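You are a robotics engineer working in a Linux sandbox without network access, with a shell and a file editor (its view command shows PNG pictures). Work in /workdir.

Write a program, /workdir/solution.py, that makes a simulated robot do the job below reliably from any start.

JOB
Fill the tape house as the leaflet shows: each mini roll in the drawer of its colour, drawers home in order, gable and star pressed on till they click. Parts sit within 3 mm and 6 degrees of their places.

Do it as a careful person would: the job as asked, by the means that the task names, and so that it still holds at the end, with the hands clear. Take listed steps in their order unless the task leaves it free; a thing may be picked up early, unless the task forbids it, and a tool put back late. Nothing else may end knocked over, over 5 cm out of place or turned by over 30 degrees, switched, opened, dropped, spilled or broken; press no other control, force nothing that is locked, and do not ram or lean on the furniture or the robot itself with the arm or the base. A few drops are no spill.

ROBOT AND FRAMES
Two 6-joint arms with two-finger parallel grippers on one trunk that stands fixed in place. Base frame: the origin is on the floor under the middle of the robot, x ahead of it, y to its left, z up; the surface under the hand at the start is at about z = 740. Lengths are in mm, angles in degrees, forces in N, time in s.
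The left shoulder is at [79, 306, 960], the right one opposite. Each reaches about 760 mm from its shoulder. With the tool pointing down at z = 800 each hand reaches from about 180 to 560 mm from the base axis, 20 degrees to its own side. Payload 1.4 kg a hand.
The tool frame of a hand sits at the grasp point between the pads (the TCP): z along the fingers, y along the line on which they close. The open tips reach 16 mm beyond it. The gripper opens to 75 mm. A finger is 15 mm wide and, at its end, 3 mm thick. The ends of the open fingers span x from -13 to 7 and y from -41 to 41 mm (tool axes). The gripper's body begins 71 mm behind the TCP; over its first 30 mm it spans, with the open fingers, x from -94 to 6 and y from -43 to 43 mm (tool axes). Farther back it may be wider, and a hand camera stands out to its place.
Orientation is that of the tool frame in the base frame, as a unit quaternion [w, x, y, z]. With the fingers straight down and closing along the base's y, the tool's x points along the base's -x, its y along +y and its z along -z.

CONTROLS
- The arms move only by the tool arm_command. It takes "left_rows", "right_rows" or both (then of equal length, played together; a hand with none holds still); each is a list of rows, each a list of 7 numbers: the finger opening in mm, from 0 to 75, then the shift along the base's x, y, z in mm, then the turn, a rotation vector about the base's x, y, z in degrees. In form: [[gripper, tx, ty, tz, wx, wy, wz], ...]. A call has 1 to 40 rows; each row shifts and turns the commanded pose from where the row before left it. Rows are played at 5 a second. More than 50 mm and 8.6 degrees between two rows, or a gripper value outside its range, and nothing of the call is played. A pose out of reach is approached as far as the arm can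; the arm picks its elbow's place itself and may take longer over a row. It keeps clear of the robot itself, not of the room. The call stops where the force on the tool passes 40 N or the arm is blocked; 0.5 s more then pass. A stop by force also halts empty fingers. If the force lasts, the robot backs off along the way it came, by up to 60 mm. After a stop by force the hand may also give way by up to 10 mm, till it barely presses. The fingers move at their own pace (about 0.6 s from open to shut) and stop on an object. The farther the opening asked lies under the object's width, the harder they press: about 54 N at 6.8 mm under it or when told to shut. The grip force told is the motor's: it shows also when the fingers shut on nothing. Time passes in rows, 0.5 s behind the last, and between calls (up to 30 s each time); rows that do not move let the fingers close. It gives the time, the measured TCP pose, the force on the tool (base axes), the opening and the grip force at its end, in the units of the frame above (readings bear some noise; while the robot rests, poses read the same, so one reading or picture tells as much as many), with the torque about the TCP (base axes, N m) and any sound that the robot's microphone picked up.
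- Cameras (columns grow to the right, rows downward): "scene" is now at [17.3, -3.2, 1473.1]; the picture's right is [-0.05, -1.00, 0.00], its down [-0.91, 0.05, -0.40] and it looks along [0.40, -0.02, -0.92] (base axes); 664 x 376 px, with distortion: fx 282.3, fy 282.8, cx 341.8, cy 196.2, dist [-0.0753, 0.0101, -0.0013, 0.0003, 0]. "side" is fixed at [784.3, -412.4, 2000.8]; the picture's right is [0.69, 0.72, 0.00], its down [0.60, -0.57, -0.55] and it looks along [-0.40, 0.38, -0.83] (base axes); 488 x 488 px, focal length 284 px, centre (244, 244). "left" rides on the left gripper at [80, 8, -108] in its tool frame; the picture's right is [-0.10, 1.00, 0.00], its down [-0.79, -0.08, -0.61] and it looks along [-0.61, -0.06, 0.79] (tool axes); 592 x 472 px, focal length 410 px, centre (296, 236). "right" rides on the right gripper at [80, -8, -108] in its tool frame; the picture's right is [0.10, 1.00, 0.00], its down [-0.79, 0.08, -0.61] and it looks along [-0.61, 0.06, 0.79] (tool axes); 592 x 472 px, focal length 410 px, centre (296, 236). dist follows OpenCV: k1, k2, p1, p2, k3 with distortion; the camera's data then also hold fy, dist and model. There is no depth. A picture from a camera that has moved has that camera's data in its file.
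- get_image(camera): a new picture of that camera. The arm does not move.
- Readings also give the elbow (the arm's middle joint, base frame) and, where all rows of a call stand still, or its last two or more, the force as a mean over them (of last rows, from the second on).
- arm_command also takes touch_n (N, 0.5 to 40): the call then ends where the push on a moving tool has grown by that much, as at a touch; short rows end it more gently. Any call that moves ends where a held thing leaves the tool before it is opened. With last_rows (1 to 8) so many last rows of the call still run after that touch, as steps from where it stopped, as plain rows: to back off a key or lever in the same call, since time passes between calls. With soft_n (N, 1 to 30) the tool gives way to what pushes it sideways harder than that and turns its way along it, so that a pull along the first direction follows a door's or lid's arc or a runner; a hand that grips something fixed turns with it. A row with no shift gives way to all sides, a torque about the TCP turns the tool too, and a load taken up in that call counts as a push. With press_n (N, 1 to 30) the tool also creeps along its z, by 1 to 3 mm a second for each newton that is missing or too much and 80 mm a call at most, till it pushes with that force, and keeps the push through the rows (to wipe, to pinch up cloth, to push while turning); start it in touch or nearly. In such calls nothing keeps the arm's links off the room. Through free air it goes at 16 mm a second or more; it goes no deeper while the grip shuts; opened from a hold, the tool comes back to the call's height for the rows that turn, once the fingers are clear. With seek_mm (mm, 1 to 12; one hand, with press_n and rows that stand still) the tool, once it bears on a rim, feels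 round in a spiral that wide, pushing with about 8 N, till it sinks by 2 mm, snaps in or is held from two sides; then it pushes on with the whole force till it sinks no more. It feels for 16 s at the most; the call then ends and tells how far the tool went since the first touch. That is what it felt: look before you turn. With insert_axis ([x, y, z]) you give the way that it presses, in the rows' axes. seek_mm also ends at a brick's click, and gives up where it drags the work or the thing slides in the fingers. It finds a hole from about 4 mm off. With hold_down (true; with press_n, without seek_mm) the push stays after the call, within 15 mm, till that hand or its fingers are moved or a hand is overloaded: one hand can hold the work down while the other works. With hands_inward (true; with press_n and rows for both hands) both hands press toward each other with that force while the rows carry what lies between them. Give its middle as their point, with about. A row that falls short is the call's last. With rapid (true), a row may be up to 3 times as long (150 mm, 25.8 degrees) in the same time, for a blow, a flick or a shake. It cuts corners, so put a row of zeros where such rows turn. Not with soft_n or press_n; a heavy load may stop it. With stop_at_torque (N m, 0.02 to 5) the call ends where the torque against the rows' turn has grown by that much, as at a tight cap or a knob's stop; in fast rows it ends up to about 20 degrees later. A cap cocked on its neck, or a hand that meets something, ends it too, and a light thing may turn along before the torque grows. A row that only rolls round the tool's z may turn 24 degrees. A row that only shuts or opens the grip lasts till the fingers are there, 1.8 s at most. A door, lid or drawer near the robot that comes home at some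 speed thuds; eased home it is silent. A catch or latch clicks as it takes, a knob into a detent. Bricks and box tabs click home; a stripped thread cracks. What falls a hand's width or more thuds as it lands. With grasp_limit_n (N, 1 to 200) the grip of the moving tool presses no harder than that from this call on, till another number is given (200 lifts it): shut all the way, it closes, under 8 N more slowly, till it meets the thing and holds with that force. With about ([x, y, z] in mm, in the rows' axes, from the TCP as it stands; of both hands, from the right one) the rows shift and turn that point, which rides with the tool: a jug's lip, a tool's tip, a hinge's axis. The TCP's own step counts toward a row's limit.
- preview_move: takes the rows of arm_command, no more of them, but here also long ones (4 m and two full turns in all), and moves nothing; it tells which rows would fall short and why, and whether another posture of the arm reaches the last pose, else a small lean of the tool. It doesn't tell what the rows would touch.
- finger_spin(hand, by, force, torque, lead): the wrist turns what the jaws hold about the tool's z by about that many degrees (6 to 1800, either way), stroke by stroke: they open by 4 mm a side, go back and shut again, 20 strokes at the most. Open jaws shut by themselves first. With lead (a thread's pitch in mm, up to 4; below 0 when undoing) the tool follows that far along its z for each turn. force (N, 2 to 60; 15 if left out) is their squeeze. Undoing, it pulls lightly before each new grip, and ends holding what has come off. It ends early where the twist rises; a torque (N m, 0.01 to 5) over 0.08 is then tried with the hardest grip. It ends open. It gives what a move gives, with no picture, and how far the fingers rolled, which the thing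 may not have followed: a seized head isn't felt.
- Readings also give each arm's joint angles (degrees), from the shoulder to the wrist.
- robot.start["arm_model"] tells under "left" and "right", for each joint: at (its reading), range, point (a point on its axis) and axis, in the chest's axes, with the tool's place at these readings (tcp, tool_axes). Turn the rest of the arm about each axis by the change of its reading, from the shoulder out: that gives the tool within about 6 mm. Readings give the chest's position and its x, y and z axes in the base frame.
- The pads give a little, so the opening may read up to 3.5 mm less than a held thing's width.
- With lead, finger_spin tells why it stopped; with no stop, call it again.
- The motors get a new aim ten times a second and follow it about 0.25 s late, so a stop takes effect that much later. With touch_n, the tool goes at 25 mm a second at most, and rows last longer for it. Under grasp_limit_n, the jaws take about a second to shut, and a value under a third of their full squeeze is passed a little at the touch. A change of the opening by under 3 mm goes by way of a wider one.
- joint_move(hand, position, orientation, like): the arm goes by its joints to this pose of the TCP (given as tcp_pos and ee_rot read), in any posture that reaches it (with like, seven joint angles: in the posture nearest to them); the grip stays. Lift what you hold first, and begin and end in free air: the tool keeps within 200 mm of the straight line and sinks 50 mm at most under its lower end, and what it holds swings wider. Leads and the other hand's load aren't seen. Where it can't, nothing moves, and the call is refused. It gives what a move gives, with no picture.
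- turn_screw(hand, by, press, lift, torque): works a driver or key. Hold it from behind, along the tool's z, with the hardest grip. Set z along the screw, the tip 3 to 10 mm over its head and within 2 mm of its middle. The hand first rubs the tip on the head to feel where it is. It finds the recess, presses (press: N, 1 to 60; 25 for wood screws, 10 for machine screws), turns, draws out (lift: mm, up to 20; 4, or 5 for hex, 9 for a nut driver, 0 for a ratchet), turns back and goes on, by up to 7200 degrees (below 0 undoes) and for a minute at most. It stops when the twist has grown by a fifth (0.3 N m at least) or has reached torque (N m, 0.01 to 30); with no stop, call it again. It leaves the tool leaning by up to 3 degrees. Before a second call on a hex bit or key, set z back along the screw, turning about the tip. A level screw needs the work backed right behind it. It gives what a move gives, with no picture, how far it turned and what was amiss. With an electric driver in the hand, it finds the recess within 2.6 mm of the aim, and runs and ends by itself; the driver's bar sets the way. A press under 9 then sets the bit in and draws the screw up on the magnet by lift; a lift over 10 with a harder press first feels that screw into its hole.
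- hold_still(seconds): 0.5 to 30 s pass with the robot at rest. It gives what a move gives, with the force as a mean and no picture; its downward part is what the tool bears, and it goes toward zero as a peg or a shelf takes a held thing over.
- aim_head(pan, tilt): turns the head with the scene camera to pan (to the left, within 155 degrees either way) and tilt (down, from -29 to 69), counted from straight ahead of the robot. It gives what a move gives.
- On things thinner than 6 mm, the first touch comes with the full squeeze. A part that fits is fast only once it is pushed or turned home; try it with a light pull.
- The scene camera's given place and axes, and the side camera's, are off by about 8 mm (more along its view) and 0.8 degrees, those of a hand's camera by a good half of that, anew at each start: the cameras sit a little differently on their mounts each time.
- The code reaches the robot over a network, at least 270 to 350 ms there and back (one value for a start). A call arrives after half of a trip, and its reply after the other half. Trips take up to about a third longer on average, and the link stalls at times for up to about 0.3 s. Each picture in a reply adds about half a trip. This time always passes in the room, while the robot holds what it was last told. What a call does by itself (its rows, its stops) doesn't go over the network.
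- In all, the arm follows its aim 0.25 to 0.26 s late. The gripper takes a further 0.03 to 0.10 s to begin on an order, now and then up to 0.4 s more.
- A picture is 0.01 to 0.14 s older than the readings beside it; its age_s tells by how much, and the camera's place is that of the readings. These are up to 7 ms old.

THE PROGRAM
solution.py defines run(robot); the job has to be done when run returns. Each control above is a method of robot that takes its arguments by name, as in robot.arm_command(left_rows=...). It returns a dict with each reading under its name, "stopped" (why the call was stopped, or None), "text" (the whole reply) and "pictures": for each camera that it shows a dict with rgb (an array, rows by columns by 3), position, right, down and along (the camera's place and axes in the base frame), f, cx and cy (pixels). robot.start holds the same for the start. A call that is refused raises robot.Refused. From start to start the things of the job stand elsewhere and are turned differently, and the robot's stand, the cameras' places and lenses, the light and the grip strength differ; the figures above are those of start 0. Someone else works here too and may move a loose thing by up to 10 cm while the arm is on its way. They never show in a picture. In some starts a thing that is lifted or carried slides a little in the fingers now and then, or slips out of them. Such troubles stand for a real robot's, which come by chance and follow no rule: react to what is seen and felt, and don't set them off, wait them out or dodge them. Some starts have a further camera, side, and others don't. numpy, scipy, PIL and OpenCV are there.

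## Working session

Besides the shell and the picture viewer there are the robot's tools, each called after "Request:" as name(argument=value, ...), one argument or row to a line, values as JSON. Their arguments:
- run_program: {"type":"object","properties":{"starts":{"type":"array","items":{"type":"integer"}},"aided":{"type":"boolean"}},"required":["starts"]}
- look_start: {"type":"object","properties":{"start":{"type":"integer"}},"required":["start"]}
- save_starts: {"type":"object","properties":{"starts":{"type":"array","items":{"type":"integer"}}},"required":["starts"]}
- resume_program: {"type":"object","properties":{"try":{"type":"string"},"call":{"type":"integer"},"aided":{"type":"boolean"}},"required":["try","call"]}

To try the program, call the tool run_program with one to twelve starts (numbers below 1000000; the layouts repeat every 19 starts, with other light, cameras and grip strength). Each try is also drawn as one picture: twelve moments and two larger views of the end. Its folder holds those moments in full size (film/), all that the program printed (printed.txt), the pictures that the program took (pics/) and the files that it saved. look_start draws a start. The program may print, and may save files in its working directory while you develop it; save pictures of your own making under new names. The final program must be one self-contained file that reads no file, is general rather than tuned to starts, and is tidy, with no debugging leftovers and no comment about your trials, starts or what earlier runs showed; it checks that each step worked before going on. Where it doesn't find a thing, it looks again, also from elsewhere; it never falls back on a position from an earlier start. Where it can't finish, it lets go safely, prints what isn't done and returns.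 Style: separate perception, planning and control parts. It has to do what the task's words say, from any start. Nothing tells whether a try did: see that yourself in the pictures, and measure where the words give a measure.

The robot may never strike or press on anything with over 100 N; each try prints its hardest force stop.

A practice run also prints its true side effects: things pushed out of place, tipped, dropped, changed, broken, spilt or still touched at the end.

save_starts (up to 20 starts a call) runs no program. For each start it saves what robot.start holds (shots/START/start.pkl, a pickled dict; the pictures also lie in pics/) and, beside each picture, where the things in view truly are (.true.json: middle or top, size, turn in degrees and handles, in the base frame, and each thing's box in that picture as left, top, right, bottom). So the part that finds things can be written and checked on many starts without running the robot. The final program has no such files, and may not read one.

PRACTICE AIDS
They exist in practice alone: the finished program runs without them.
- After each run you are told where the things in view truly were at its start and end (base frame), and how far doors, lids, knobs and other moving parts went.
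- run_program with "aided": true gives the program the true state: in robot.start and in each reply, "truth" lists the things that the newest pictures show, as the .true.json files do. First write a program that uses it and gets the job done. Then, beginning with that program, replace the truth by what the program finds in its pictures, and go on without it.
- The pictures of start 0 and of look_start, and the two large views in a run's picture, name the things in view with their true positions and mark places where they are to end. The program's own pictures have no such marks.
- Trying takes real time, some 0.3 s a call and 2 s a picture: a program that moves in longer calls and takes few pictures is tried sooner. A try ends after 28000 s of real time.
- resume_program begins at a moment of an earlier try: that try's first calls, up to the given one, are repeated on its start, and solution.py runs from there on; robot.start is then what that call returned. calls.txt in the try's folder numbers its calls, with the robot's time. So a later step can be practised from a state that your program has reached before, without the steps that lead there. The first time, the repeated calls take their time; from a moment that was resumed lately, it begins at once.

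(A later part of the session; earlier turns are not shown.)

```bash
cd /workdir/dev; cat > d12.py <<'E'
from replay import *
import lib
ims=[]
for r,n,nm in(('130',75,'roll'),('109',396,'drawer'),('129',39,'roll'),('128',403,'roll')):
    run='../runs/028_start'+r;R=Replay(run);d=R.reply(n);c=list(d['pictures'])[0];ims.append(d['pictures'][c]['rgb'][::-1,::-1,::-1])
    tcp=np.array(R.E[n-1][2][c+'_tcp_pos']);print(r,n,tcp,[(t['centre'],t['yaw'],t['tilt']) for t in d['truth'] if nm in t['name'] and np.linalg.norm(np.array(t['centre'])-tcp)<70])
    print(''.join(l for l in open(run+'/notes.txt') if l[0]=='[' and n-6<=int(l[1:].split()[0])<=n+6))
lib.tile(ims,2)
E
python3 d12.py | cut -c1-150
```

```text
130 75 [394.5  57.  779.9] [([405.0, 72.0, 758.0], -125.0, 0)]
[70 136]    see yellow roll 0.53/1.00 m0
[71 138]    str err [-1.4 -1.3  1.2  0.2 -0.  -0.3] w55.0 
[72 138]    see yellow roll 0.64/1.00 m0
[72 138] clasp left yellow roll Grasp(w35 tilt30)
[74 142]    str err [-1.4  1.1 -1.   0.2  0.3 -0.1] w33.8 
[75 142]    see yellow roll 0.51/0.93 m0 [ 0.5 -0.   1.4 -0.   0.5  0. ]
[75 142] set_down left
[78 148]    str err [-0.7  0.1  0.9  0.   0.3  0. ] w33.8 
[78 148] release left
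[80 151]    str err [-0.3 -0.   0.4 -0.1 -0.2 -0. ] w54.9 
[81 151]    see yellow roll 0.63/1.00 m0
[81 151] carry_out white roll Move(right c5 w35 tilt0 tw0@0 -> [ 425. -175.] yaw0 [])
[81 151] pick right white roll Grasp(w35 tilt0)

109 396 [391.9 264.4 770.9] [([393.0, 272.0, 767.0], -180.0, 1)]
[390 707]    str err [ 0.3  0.5 -0.4 -0.  -0.1 -0.1] w67.7 
[391 707]    see yellow drawer 0.48/1.00 m0
[391 707] clasp left yellow drawer Grasp(w48 tilt15)
[393 711]    str err [-0.4  0.2 -0.6 -0.  -0.  -0. ] w47.6 
[394 711]    see yellow drawer 0.51/0.90 m0 [ 0.1  0.   1.8 -0.  -0.1 -0. ]
[394 711] set_down left
[397 719]    str err [0.5 0.1 1.8 0.  0.1 0. ] w47.6 
[397 719] release left
[399 723]    str err [ 0.3  0.   1.  -0.3 -0.1  0.1] w67.2 
[400 723]    see yellow drawer 0.47/1.00 m0
[400 723] carry_out red roll Move(left c63 w35 tilt30 tw0@5 -> [575. 300.] yaw30 [])
[400 723] pick left red roll Grasp(w35 tilt30)
[402 731]    see red roll 0.63/1.00 m0

129 39 [562.6  65.8 766.3] [([563.0, 63.0, 759.0], 5.0, 3)]
[33 62]    str err [-1.5  0.  -1.9  0.4  0.4 -0.1] w55.3 
[34 62]    see red roll 0.72/1.00 m0
[35 64]    nudge [-1.5 -0.3 -2.8] -> [-0.7  1.2 -2.5] J [1, 2, 3, 4, 5, 6]
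[36 64]    see red roll 0.70/1.00 m0
[36 64] clasp left red roll Grasp(w35 tilt30)
[38 68]    str err [-0.6  0.2 -2.4  0.1  0.2  0. ] w34.5 
[39 68]    see red roll 0.57/0.97 m0 [-0.3 -0.   0.5  0.1 -0.4 -0. ]
[39 68] set_down left
[42 74]    str err [-0.2  0.1  1.3 -0.1  0.2  0.2] w34.5 
[42 74] release left
[44 76]    str err [ 0.5 -1.4  1.1 -0.1  0.  -0. ] w55.4 
[45 76]    see red roll 0.69/1.00 m0
[45 76] bring_near white roll
[45 76] bring_near white drawer
[45 76] carry_out white drawer Move(right c141 w60 tilt40 tw0@5 -> [ 450. -325.] yaw30 [])
[45 76] pick right white drawer Grasp(w60 tilt40)

128 403 [ 714.7 -327.6  784.4] [([713.0, -328.0, 760.0], -97.0, 1)]
[397 729]    str err [-0.7  0.4 -1.5  0.2 -0.  -0.1] w54.8 
[398 729]    see blue roll 0.63/1.00 m0
[399 731]    nudge [-1.2 -0.1 -1.8] -> [ 3.4  0.2 -0. ] J [1, 2, 3, 4, 5, 6]
[400 731]    see blue roll 0.61/1.00 m0
[400 731] clasp right blue roll Grasp(w35 tilt40)
[402 736]    str err [0.1 0.5 1.  0.1 0.2 0.2] w33.2 
[403 736]    see blue roll 0.48/0.93 m0 [ 0.   0.1 -0.6  0.2  0.2 -0. ]
[403 736] set_down right
[406 743]    str err [ 0.6 -0.1 -0.  -0.1 -0.2 -0. ] w33.2 
[406 743] release right
[408 746]    str err [ 0.3  0.2 -0.6  0.1 -0.   0.1] w55.0 
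[409 746]    see blue roll 0.72/1.00 m0
[409 746] pick right blue roll Grasp(w35 tilt15)
```

View /workdir/v/a.png

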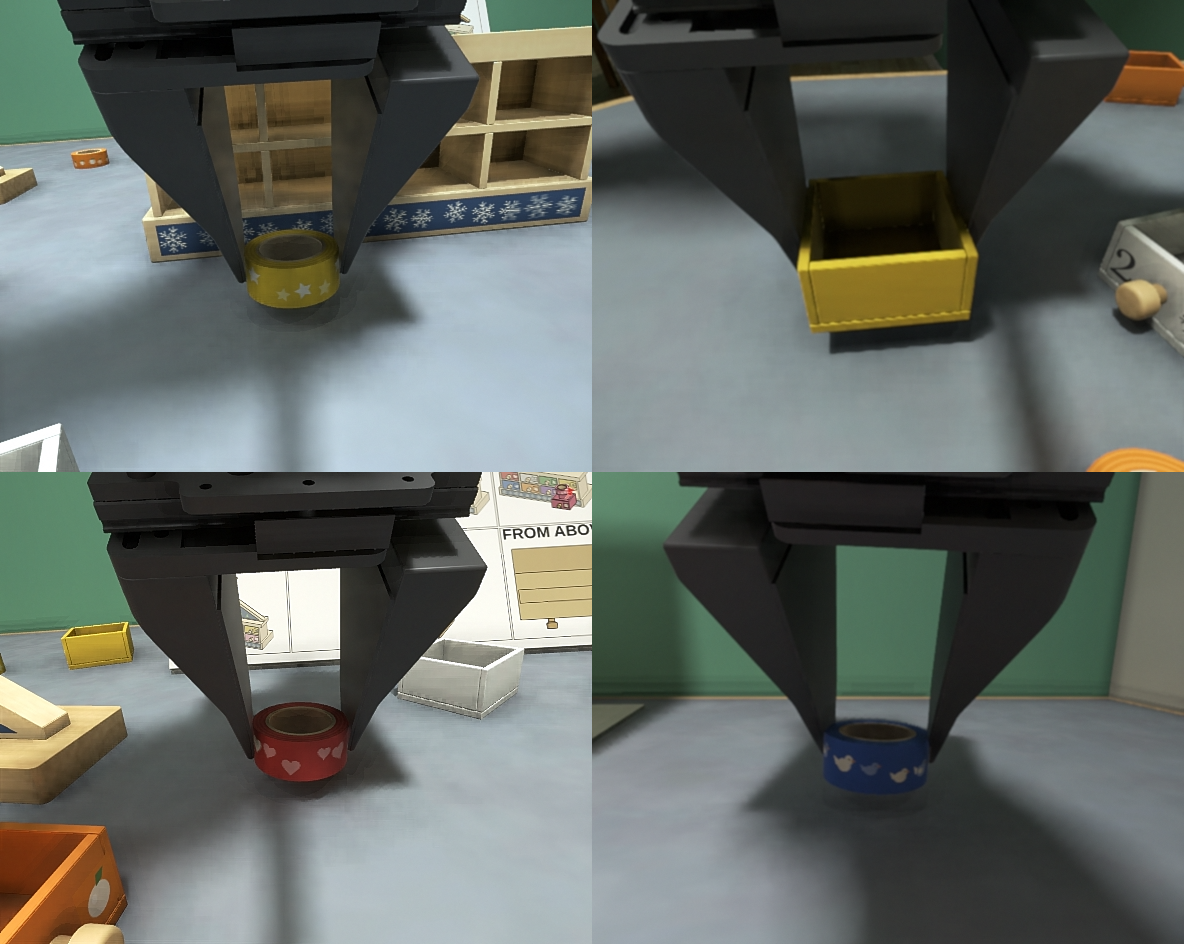

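```bash
cd /workdir/dev; wc -l src/*; cat src/50_world*
```

```text
    14 src/00_head.py
   226 src/10_geometry.py
   117 src/20_shapes.py
   185 src/30_kinematics.py
   324 src/40_vision.py
   140 src/45_estimate.py
   332 src/50_world.py
   211 src/60_routes.py
   363 src/64_moves.py
   231 src/66_steps.py
   225 src/70_control.py
   406 src/75_skills.py
    83 src/80_survey.py
   274 src/85_job.py
  3131 total
# =============================================================================
# Perception: the things on the table, followed from picture to picture
# =============================================================================

LEAST_SUPPORT = {ROLL: 0.52, DRAWER: 0.46, HOUSE: 0.48, FULL_HOLDER: 0.5, FULL_BLOCK: 0.4, LEAFLET: 0.75,
                 HOLDER: 0.4, BLOCK: 0.4, GABLE: 0.4, STAR: 0.4}
LIFTED = (ROLL, DRAWER, GABLE, STAR)
LOST = 5  # A thing that has been missed so often is looked for.
TABLE_SPOTS = box(np.arange(215, 830, 25), np.arange(-725, 726, 25), [TABLE + 12])


class View:
    """A picture, the arm that took it, and the things that have been recognised in it."""

    def __init__(self, world, arm, picture, leniency):
        self.world, self.arm, self.picture, self.leniency = world, arm, picture, leniency
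        self.found = []

    def hands(self):
        back = inverse(self.arm.camera)
        return [part for arm in self.world.arms for part in hand_parts(back @ arm.pose, arm.opening)]

    def screens(self, but=()):
        back = inverse(self.arm.camera)
        return self.hands() + [(thing.shape, back @ thing.pose) for thing in self.world.things
                               if thing not in but and not thing.missed]

    def guess(self, thing):
        return inverse(self.arm.camera) @ thing.pose

    def rates(self, thing):
        """A thing's step in its own frame, as the camera sees it, for a unit of each unknown."""
        return step_map(inverse(thing.pose)) @ (thing.rates() - self.arm.rates() - self.arm.mount_rates())

    def doubt(self, thing):
        return self.world.estimate.doubt(self.rates(thing))

    def measurement(self, thing, sighting):
        rates, miss, noise = sighting.measurement(self.guess(thing))
        return rates @ self.rates(thing), miss, noise

    def coverage(self, thing):
        """About how many pixels of a thing's edges lie in the picture."""
        points = carry(self.guess(thing), thing.shape.points[::3])
        inside = self.picture.sees(points, ()) & (points[:, 2] < SIGHT + 100)
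        return thing.shape.solids.radius * (inside * self.picture.focal / points[:, 2]).mean()

    def white(self):
        """The tint of the table, which is nearly grey."""
        points = carry(inverse(self.arm.camera), TABLE_SPOTS)
        points = points[self.picture.sees(points, self.screens())]
        colours = self.picture.at(self.picture.rgb, self.picture.pixels(points)) if len(points) else np.zeros((0, 3))
        colours = colours[colours.max(axis=1) < 250]
        return np.median(-np.diff(np.log(colours + 8.0)), axis=0) if len(colours) > 10 else np.zeros(2)

    def tint(self, sighting):
        colour = sighting.colour()
        return None if colour is None else -np.diff(colour) - self.white

    def allowance(self, sighting):
        """How much support a small part may lack, the more if its colour is too full for wood or for the table."""
        tint = self.tint(sighting) if sighting.shape in SMALL else None
        return 0.0 if tint is None else np.clip(np.linalg.norm(tint) - 0.45, self.leniency, 0.14)


class World:
    """Keeps the list of things, and brings it up to date with each picture."""

    def __init__(self):
        self.estimate = Estimate()
        self.arms, self.things, self.spare_slots = [], [], []
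        self.unseen = np.ones(len(TABLE_SPOTS))
        self.rims = {}

    def create(self, shape):
        slot = self.spare_slots.pop() if self.spare_slots else self.estimate.add(np.zeros(6), np.zeros(6))
        self.things.append(Thing(shape, self.estimate, slot))
        return self.things[-1]

    def remove(self, thing):
        for borne in self.borne_by(thing):
            self.remove(borne)
        self.things.remove(thing)
        self.spare_slots.append(thing.slot)

    def borne_by(self, bearer):
        return [thing for thing in self.things if thing.bearer is bearer]

    def family(self, thing):
        """A thing and all that it bears."""
        return [thing, *(member for borne in self.borne_by(thing) for member in self.family(borne))]

    def shows(self, thing):
        """Whether the last picture showed a thing, or else the part that stands in it."""
        return any(member.sighting for member in (self.family(thing) if thing.shape in (HOLDER, BLOCK) else [thing]))

    def sought_as(self, thing):
        """The shape by which a thing is found anew."""
        full = [shape for shape, (stand, _, _) in STANDS.items() if stand is thing.shape]
        return full[0] if full and self.borne_by(thing) else thing.shape

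    def of(self, shape):
        return [thing for thing in self.things if thing.shape is shape]

    def observe(self, arm, picture, wanted=(), leniency=0.0):
        """Follows the known things in a picture, and searches it for missed things and for the wanted shapes."""
        view = View(self, arm, picture, leniency)
        arm.forget_wander()
        for thing in self.things:
            thing.sighting = None
        sizes = {thing: view.coverage(thing) * (0.3 if thing.shape in SMALL and thing.root.shape is HOUSE else 1)
                 for thing in self.things}
        for thing in sorted(self.things, key=sizes.get, reverse=True):
            if sizes[thing] > 3:
                self.follow(view, thing)
        missed = [self.sought_as(thing) for thing in self.things if thing.missed and not thing.bearer]
        for shape in FINDERS:
            if shape in (*wanted, *missed):
                self.discover(view, shape)
        if wanted and not any(thing.name for thing in self.things):
            self.note_rim(view)
        if wanted:
            points = carry(inverse(arm.camera), TABLE_SPOTS)
            self.unseen *= 1 - 0.8 * plainness(points) * covered(picture, points, view.screens())
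        for thing in list(self.things):
            doubtful = thing.missed >= min(3, thing.seen) or self.inside_rims(thing.pose[:3, 3]) < 0
            if thing in self.things and doubtful and not (thing.name or thing.bearer):
                self.remove(thing)
        return view

    def note_rim(self, view):
        side = view.arm.chain.side
        rim = find_rim(view.picture, view.arm.camera, view.picture.silhouettes(view.hands(), 12), side)
        if rim[0] > max(4.0, 0.7 * self.rims.get(side, [0])[0]):
            self.rims[side] = rim

    def inside_rims(self, points):
        """How far points are from the table's sides, beyond which there may be walls."""
        ways = [side * (offset + slant * points[..., 0] - points[..., 1])
                for side, (_, offset, slant) in self.rims.items()]
        return np.min(ways + [np.full(points.shape[:-1], 1000.0)], axis=0)

    def calibrate(self, arm, picture):
        """Learns how the camera sits on its mount, from where the empty fingers show."""
        shape = joined(*((FINGERS[side], shift(y=side * arm.opening / 2)) for side in FINGERS))
        rates = -step_map(inverse(arm.pose)) @ arm.mount_rates()
        guess = inverse(arm.mount)
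        sighting = Sighting(picture, shape, guess, self.estimate.doubt(rates), ())
        if sighting.support > 0.4:
            own, miss, noise = sighting.measurement(guess)
            self.estimate.absorb(own @ rates, miss, noise)
        return sighting.support > 0.4

    def follow(self, view, thing):
        shape = self.sought_as(thing)
        guess, doubt = view.guess(thing), view.doubt(thing)
        screens = view.screens(but=self.family(thing) if shape in STANDS else [thing])
        if np.trace(doubt[:2, :2]) > 14.0 ** 2:
            return
        sighting = Sighting(view.picture, shape, guess, doubt, screens)
        if sighting.share < 0.18 and len(sighting.shown) < (30 if thing.bearer else 70):
            return
        least, held = LEAST_SUPPORT[shape], thing.root in self.arms
        plain = (sighting.share > 0.45 or len(sighting.shown) > 150) and sighting.distance < 0.85 * SIGHT
        if (plain or held) and sighting.support < least + 0.15:
            leeway = thing.apparent(thing.play) + (0, 0, 2.5 * (thing.root is thing), 0, 0, 0)
            second = Sighting(view.picture, shape, guess, doubt + np.diag(leeway ** 2), screens)
            if second.support > least and (second.support > sighting.support + 0.1
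                                           or second.balance > sighting.balance + 0.25):
                sighting = second
                thing.loosen(thing.play)
        if thing.bearer in self.arms and thing.shape in LIFTED and sighting.support < thing.last_support - 0.08:
            sighting = self.slipped_sighting(view, thing, sighting)
        lopsided = sighting.balance < 0.4 * least and (thing.shape in SMALL or sighting.support < least + 0.05)
        stowed = shape is DRAWER and thing.root.shape is HOUSE
        allowance = max((0.12 + thing.faintness) * (plain or held), 0.18 * stowed, view.allowance(sighting))
        if sighting.support < least - allowance or lopsided:
            thing.missed += plain
            return
        if thing.shape is HOUSE and not thing.name:
            twin = Sighting(view.picture, HOUSE, FINDERS[HOUSE].twins(sighting.pose)[1], doubt, screens)
            thing.side_votes[::2] += [one.support * one.evidence for one in (sighting, twin)]
            if thing.side_votes[2] > 1.1 * thing.side_votes[0]:
                return self.remove(thing)
        if self.estimate.surprise(*view.measurement(thing, sighting)) > 30:
            if not plain and not held:
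                return
            self.estimate.loosen(view.arm.slot[ArmModel.WANDER], 2 * ArmModel.WANDER_SPREAD)
            thing.loosen(thing.play / 4 + floating(0.3, 0.3) * bool(thing.bearer))
        self.accept(view, thing, sighting)

    @staticmethod
    def slipped_sighting(view, thing, sighting):
        """Tries whether a held thing has slid down or swung between the pads, and seats it anew if so."""
        swings = shift(z=10.0) @ turn("y", np.outer((1, -1), (12.0, 24.0, 36.0, 48.0)).ravel()) @ shift(z=-10.0)
        seats = [*(thing.place @ shift(z=np.array([-8.0, -16.0, -24.0]))), *(swings @ thing.place)]
        spread = view.doubt(thing) + np.diag(thing.apparent(thing.play) ** 2)
        hand, screens = inverse(view.arm.camera) @ thing.bearer.pose, view.screens(but=view.world.family(thing))
        tries = [Sighting(view.picture, thing.shape, hand @ seat, spread, screens) for seat in seats]
        best = max(tries, key=lambda one: one.support * (one.evidence > 0.6 * sighting.evidence))
        if best.support < max(sighting.support + 0.1, LEAST_SUPPORT[thing.shape] - 0.06):
            return sighting
        thing.put(thing.bearer, inverse(hand) @ best.pose, thing.play, thing.play)
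        return best

    def accept(self, view, thing, sighting):
        self.estimate.absorb(*view.measurement(thing, sighting))
        thing.sighting, thing.seen, thing.missed = sighting, thing.seen + 1, 0
        thing.last_support = sighting.support
        view.found.append(thing)
        if thing.bearer or thing.shape not in SMALL:
            return
        tint = view.tint(sighting)
        if tint is not None and sighting.share > 0.4:
            thing.tints.append(tint)
        if thing.shape is DRAWER:
            thing.side_votes += sighting.knob_votes()
            thing.spin(90 * thing.side_votes.argmax())

    def discover(self, view, shape):
        finder, picture = FINDERS[shape], view.picture
        hidden = picture.silhouettes(view.hands(), 12)
        hidden |= picture.silhouettes([(thing.shape, view.guess(thing)) for thing in view.found], 2)
        back = inverse(view.arm.camera)
        for candidate in back @ np.reshape(finder.candidates(picture, view.arm.camera, hidden), (-1, 4, 4)):
            place = self.on_table(view.arm.camera, candidate, finder)
            there = view.found + self.of(LEAFLET) * (shape is HOUSE)
            if self.inside_rims(place[:3, 3]) < 0 or any(overlapping(shape, place, other) for other in there):
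                continue
            thing = self.create(shape)
            sighting = self.first_sighting(view, thing, place, finder)
            if sighting is None:
                self.remove(thing)
                continue
            self.accept(view, thing, sighting)
            if shape in STANDS:
                thing.shape, part, seat = STANDS[shape]
                view.found.append(self.create(part))
                view.found[-1].put(thing, seat, floating(0.3, 0.3), floating(0.5, 1.0))
            self.identify(view, thing)
            if shape not in SMALL:
                break

    @staticmethod
    def on_table(camera, seen, finder):
        """The pose on the table that shows its outline where a pose in the camera's frame does."""
        place = camera @ seen @ finder.middle
        ray = carry(place, (0, 0, finder.level)) - camera[:3, 3]
        spot = camera[:3, 3] + ray * (TABLE + finder.level - camera[2, 3]) / ray[2]
        return upright(*spot[:2], TABLE, yaw_of(place)) @ inverse(finder.middle)

    def first_sighting(self, view, thing, place, finder):
        """Fits a newly created thing near a candidate's place; None unless it plainly is there."""
        shape, tries = thing.shape, []
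        screens = view.hands() + [(other.shape, view.guess(other)) for other in self.things if other is not thing
                                  and not other.missed and (other in view.found or other.shape is not shape)]
        loose = sliding(150.0, 0.0 if shape is ROLL else 0.5 * finder.yaws[1])
        known = next((other for other in self.things if other.name and self.sought_as(other) is shape), None)
        heading = yaw_of(known.pose) if known else 0.0
        twins = sorted(finder.twins(place), key=lambda twin: abs(wrap(yaw_of(twin) - heading)))
        either_way = shape is HOUSE and (not known or known.missed > LOST + 2 and not self.borne_by(known))
        for twin in twins[:1 + either_way]:
            thing.put(None, twin, loose)
            doubt, guess = view.doubt(thing), view.guess(thing)
            middle = finder.middle @ shift(z=finder.level)
            ray = (guess @ middle)[:3, 3] @ guess[:3, :3]
            across = np.linalg.svd(ray[None])[2][1:] @ step_map(inverse(middle))[:3]
            noise = ((2.0 if shape is FULL_HOLDER else 0.8) * finder.cell) ** 2 * np.eye(2)
            doubt -= doubt @ across.T @ np.linalg.solve(across @ doubt @ across.T + noise, across @ doubt)
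            tries.append((Sighting(view.picture, shape, guess, doubt, screens), twin))
        sighting, twin = max(tries, key=lambda one: one[0].support * one[0].evidence)
        least = LEAST_SUPPORT[shape] + 0.7 * max(0.0, 0.55 - sighting.share) - view.allowance(sighting)
        least -= 0.07 * bool(shape is HOUSE and self.of(LEAFLET))  # Only the leaflet's pictures resemble the house.
        if sighting.support < least or sighting.balance < 0.7 * least or sighting.share < 0.3:
            return None
        thing.put(None, self.on_table(view.arm.camera, sighting.pose, finder), loose * (1, 1, 1, 1, 1, 3))
        return sighting if self.estimate.surprise(*view.measurement(thing, sighting)) < 25 else None

    def identify(self, view, new):
        """If a discovered thing is one that is already listed, that one takes its place."""
        others = sorted((thing for thing in self.of(new.shape) if thing is not new),
                        key=lambda thing: gap(thing.pose, new.pose))
        old = next((thing for thing in others if thing.colour == new.colour
                    or gap(thing.pose, new.pose) < 22 and not thing.bearer), None)
        if old is None and (new.colour or new.shape not in SMALL) and not any(thing.name for thing in others):
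            return
        if old and old not in view.found and old.root not in self.arms:
            same = self.merge(old, new)
            moved = gap(old.pose, new.pose) < 130 and (old.missed or not old.bearer)
            if same or moved or old.missed >= LOST or not old.name:
                old.slot, new.slot = new.slot, old.slot
                old.bearer, old.seat, old.play, old.side_votes = None, new.seat, new.play, new.side_votes
                old.sighting, old.seen, old.missed = new.sighting, old.seen * same + 1, 0
                old.tints, old.lapses = old.tints * same + new.tints, old.lapses * same
                view.found.append(old)
        self.remove(new)
        view.found[:] = [thing for thing in view.found if thing in self.things]

    def merge(self, old, new):
        """Takes two things as standing at the same place, if that is believable."""
        rates = (step_map(pose(-new.pose[:3, 3])) @ (new.rates() - old.rates()))[:2]
        measurement = rates, (old.pose - new.pose)[:2, 3], 1.5 ** 2 * np.eye(2)
        if old.bearer or self.estimate.surprise(*measurement) > 16:
            return False
        self.estimate.absorb(*measurement)
        new.side_votes += np.roll(old.side_votes, -round((yaw_of(new.pose) - yaw_of(old.pose)) / 90))
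        if new.shape is DRAWER:
            new.spin(90 * new.side_votes.argmax())
        return True

    def coloured(self, shape):
        """The surest thing of a shape for each colour that has been found."""
        return {thing.colour: thing for thing in sorted(self.of(shape), key=lambda thing: thing.seen)}


def plainness(points):
    """How well small things can be made out at points in a camera's frame, from 0 to 1."""
    return (2.0 - points[..., 2] / (0.5 * SIGHT)).clip(0, 1)


def covered(picture, points, screens):
    """Which spots on the table a picture shows, with some room around them."""
    pixels = picture.pixels(points)
    margin = 30 * picture.focal / points[:, 2:].clip(20)
    inside = ((pixels > margin) & (pixels < picture.size - margin)).all(axis=1)
    return inside & picture.sees(points, screens)


def overlapping(shape, place, thing):
    """Whether a shape could not stand at a place, as a thing is there."""
    return thing.shape.bulk.distance(carry(inverse(thing.pose) @ place, shape.skin)).min() < -5.0
```

```bash
cd /workdir/dev; cat d11.py; cat src/45_estimate*
```

```text
from replay import *
np.set_printoptions(precision=1,suppress=True,linewidth=200)
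def setup(G):
    H=dict(G);exec(open('src/50_world.py').read(),H)
    for m in('follow','accept'): setattr(G['World'],m,getattr(H['World'],m))
    G['View'].allowance=H['View'].allowance;G['View'].leniency=0.;G['Thing'].last_support=0.
    if not hasattr(G['Thing'],'faintness'): G['Thing'].faintness=0.
    f=H['World'].slipped_sighting;n=[0]
    def ss(view,t,s):
        p=t.place;t0=time.time();r=f(view,t,s);n[0]+=1
        if r is not s: print(G['R'].n,'#',n[0],t,'%.2f -> %.2f (last %.2f) %.2fs'%(s.support,r.support,t.last_support,time.time()-t0),G['to_step'](G['inverse'](p)@t.place),'misfit %.1f'%G['misfit'](t.place,G['inverse'](t.bearer.grasp.seat)))
        return r
    G['World'].slipped_sighting=staticmethod(ss);G['N']=n
    tl=G['Entry'].tool;mx=[0]
    def tool(s,st): mx.append(G['misfit'](s.drawer.place,G['inverse'](s.arm.grasp.seat)));return tl(s,st)
    G['Entry'].tool=tool;G['MX']=mx
G=replay(sys.argv[1],int(sys.argv[2]),setup=setup,quiet=True);print(sys.argv[1],G['R'].n,'tests',G['N'],'entry misfit',np.percentile(G['MX'],[50,90,100]))
# =============================================================================
# Perception: one estimate of the arms' faults and of where all things are
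# =============================================================================

class Estimate:
    """A Gaussian belief about all unknown numbers. A slot is the index array of some of them."""

    def __init__(self):
        self.mean, self.spread = np.zeros(0), np.zeros((0, 0))

    def add(self, mean, deviations):
        slot = len(self.mean) + np.arange(len(mean))
        self.mean = np.r_[self.mean, mean]
        self.spread = np.pad(self.spread, (0, len(mean)))
        self.loosen(slot, deviations)
        return slot

    def loosen(self, slot, deviations):
        self.spread[slot, slot] += np.square(deviations)

    def fade(self, slot, kept, deviations):
        self.mean[slot] *= kept
        self.spread[slot] *= kept
        self.spread[:, slot] *= kept
        self.loosen(slot, deviations)

    def columns(self, slot, block):
        rates = np.zeros((len(block), len(self.mean)))
        rates[:, slot] = block
        return rates

    def doubt(self, rates):
        return rates @ self.spread @ rates.T

    def surprise(self, rates, miss, noise):
        return miss @ np.linalg.solve(self.doubt(rates) + noise, miss)

    def absorb(self, rates, miss, noise):
        shared = rates @ self.spread
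        gain = np.linalg.solve(shared @ rates.T + noise, shared).T
        self.mean += gain @ miss
        self.spread -= gain @ shared
        self.spread = (self.spread + self.spread.T) / 2


def sliding(level, yaw):
    """The deviations of a thing that may have slid over the table."""
    return np.array([level, level, 0.0, 0.0, 0.0, yaw])


def floating(way, angle):
    """The deviations of a thing that may have moved in any way."""
    return np.repeat([way, angle], 3).astype(float)


class Thing:
    """Something that stands on the table, or whose bearer is another thing or an arm."""

    def __init__(self, shape, estimate, slot):
        self.shape, self.estimate, self.slot = shape, estimate, slot
        self.name = None
        self.play = sliding(4.0, 4.0)
        self.bearer, self.seat = None, np.eye(4)
        self.tints, self.side_votes = [], np.zeros(4)
        self.sighting, self.last_support = None, 0.0
        self.seen = self.missed = self.lapses = 0
        self.first_pose = None

    def __str__(self):
        return f"{self.colour} {NOUNS[self.shape]}" if self.shape in SMALL else NOUNS[self.shape]

    def put(self, bearer, seat, deviations, play=None):
        """Gives it a new bearer. Its play is how it may move there unnoticed."""
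        self.bearer, self.seat = bearer, seat
        self.play = sliding(4.0, 4.0) if play is None else play
        self.estimate.fade(self.slot, 0.0, self.apparent(deviations))

    def put_on_table(self, place, deviations):
        self.put(None, upright(*place[:2, 3], TABLE, yaw_of(place)), deviations)

    def loosen(self, deviations):
        self.estimate.loosen(self.slot, self.apparent(deviations))

    @contextlib.contextmanager
    def supposed(self, place):
        """For planning: lets a thing on the table seem to stand elsewhere for a while."""
        seat, self.seat = self.seat, place @ inverse(from_step(self.estimate.mean[self.slot]))
        yield
        self.seat = seat

    def apparent(self, deviations):
        """A roll's turn about its axis does not show."""
        return deviations * (1, 1, 1, 1, 1, self.shape is not ROLL)

    def spin(self, angle):
        """Renames the sides of a thing that looks the same when turned by this angle."""
        spun = turn("z", angle)
        change = step_map(inverse(spun))
        self.seat = self.seat @ spun
        self.estimate.mean[self.slot] = change @ self.estimate.mean[self.slot]
        self.estimate.spread[self.slot] = change @ self.estimate.spread[self.slot]
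        self.estimate.spread[:, self.slot] = self.estimate.spread[:, self.slot] @ change.T
        self.side_votes = np.roll(self.side_votes, -round(angle / 90))

    @property
    def place(self):
        """The pose in the bearer's frame."""
        return self.seat @ from_step(self.estimate.mean[self.slot])

    @property
    def pose(self):
        return self.bearer.pose @ self.place if self.bearer else self.place

    @property
    def home(self):
        """Where it stood when a hand first came to it."""
        return self.pose if self.first_pose is None else self.first_pose

    @property
    def root(self):
        """What it moves with: itself, a thing on the table or an arm."""
        return self.bearer.root if isinstance(self.bearer, Thing) else self.bearer or self

    @property
    def colour(self):
        """The nearest colour, however pale it shows."""
        if self.name in COLOURS or not self.tints:
            return self.name if self.shape in SMALL else None
        tint = np.median(self.tints, axis=0)
        fullness = (TINTS @ tint / (TINTS ** 2).sum(axis=1)).clip(0.45, 1.05)
        return COLOURS[np.linalg.norm(tint - fullness[:, None] * TINTS, axis=1).argmin()]

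    @property
    def faintness(self):
        """How much support it may lack beyond the usual: white shows badly, and so does what has been overlooked."""
        return (0.06 * (self.name == "white") + 0.04 * min(2, self.lapses)) * (self.shape in SMALL)

    def rates(self):
        own = self.estimate.columns(self.slot, step_map(self.pose))
        return own + self.bearer.rates() if self.bearer else own
```

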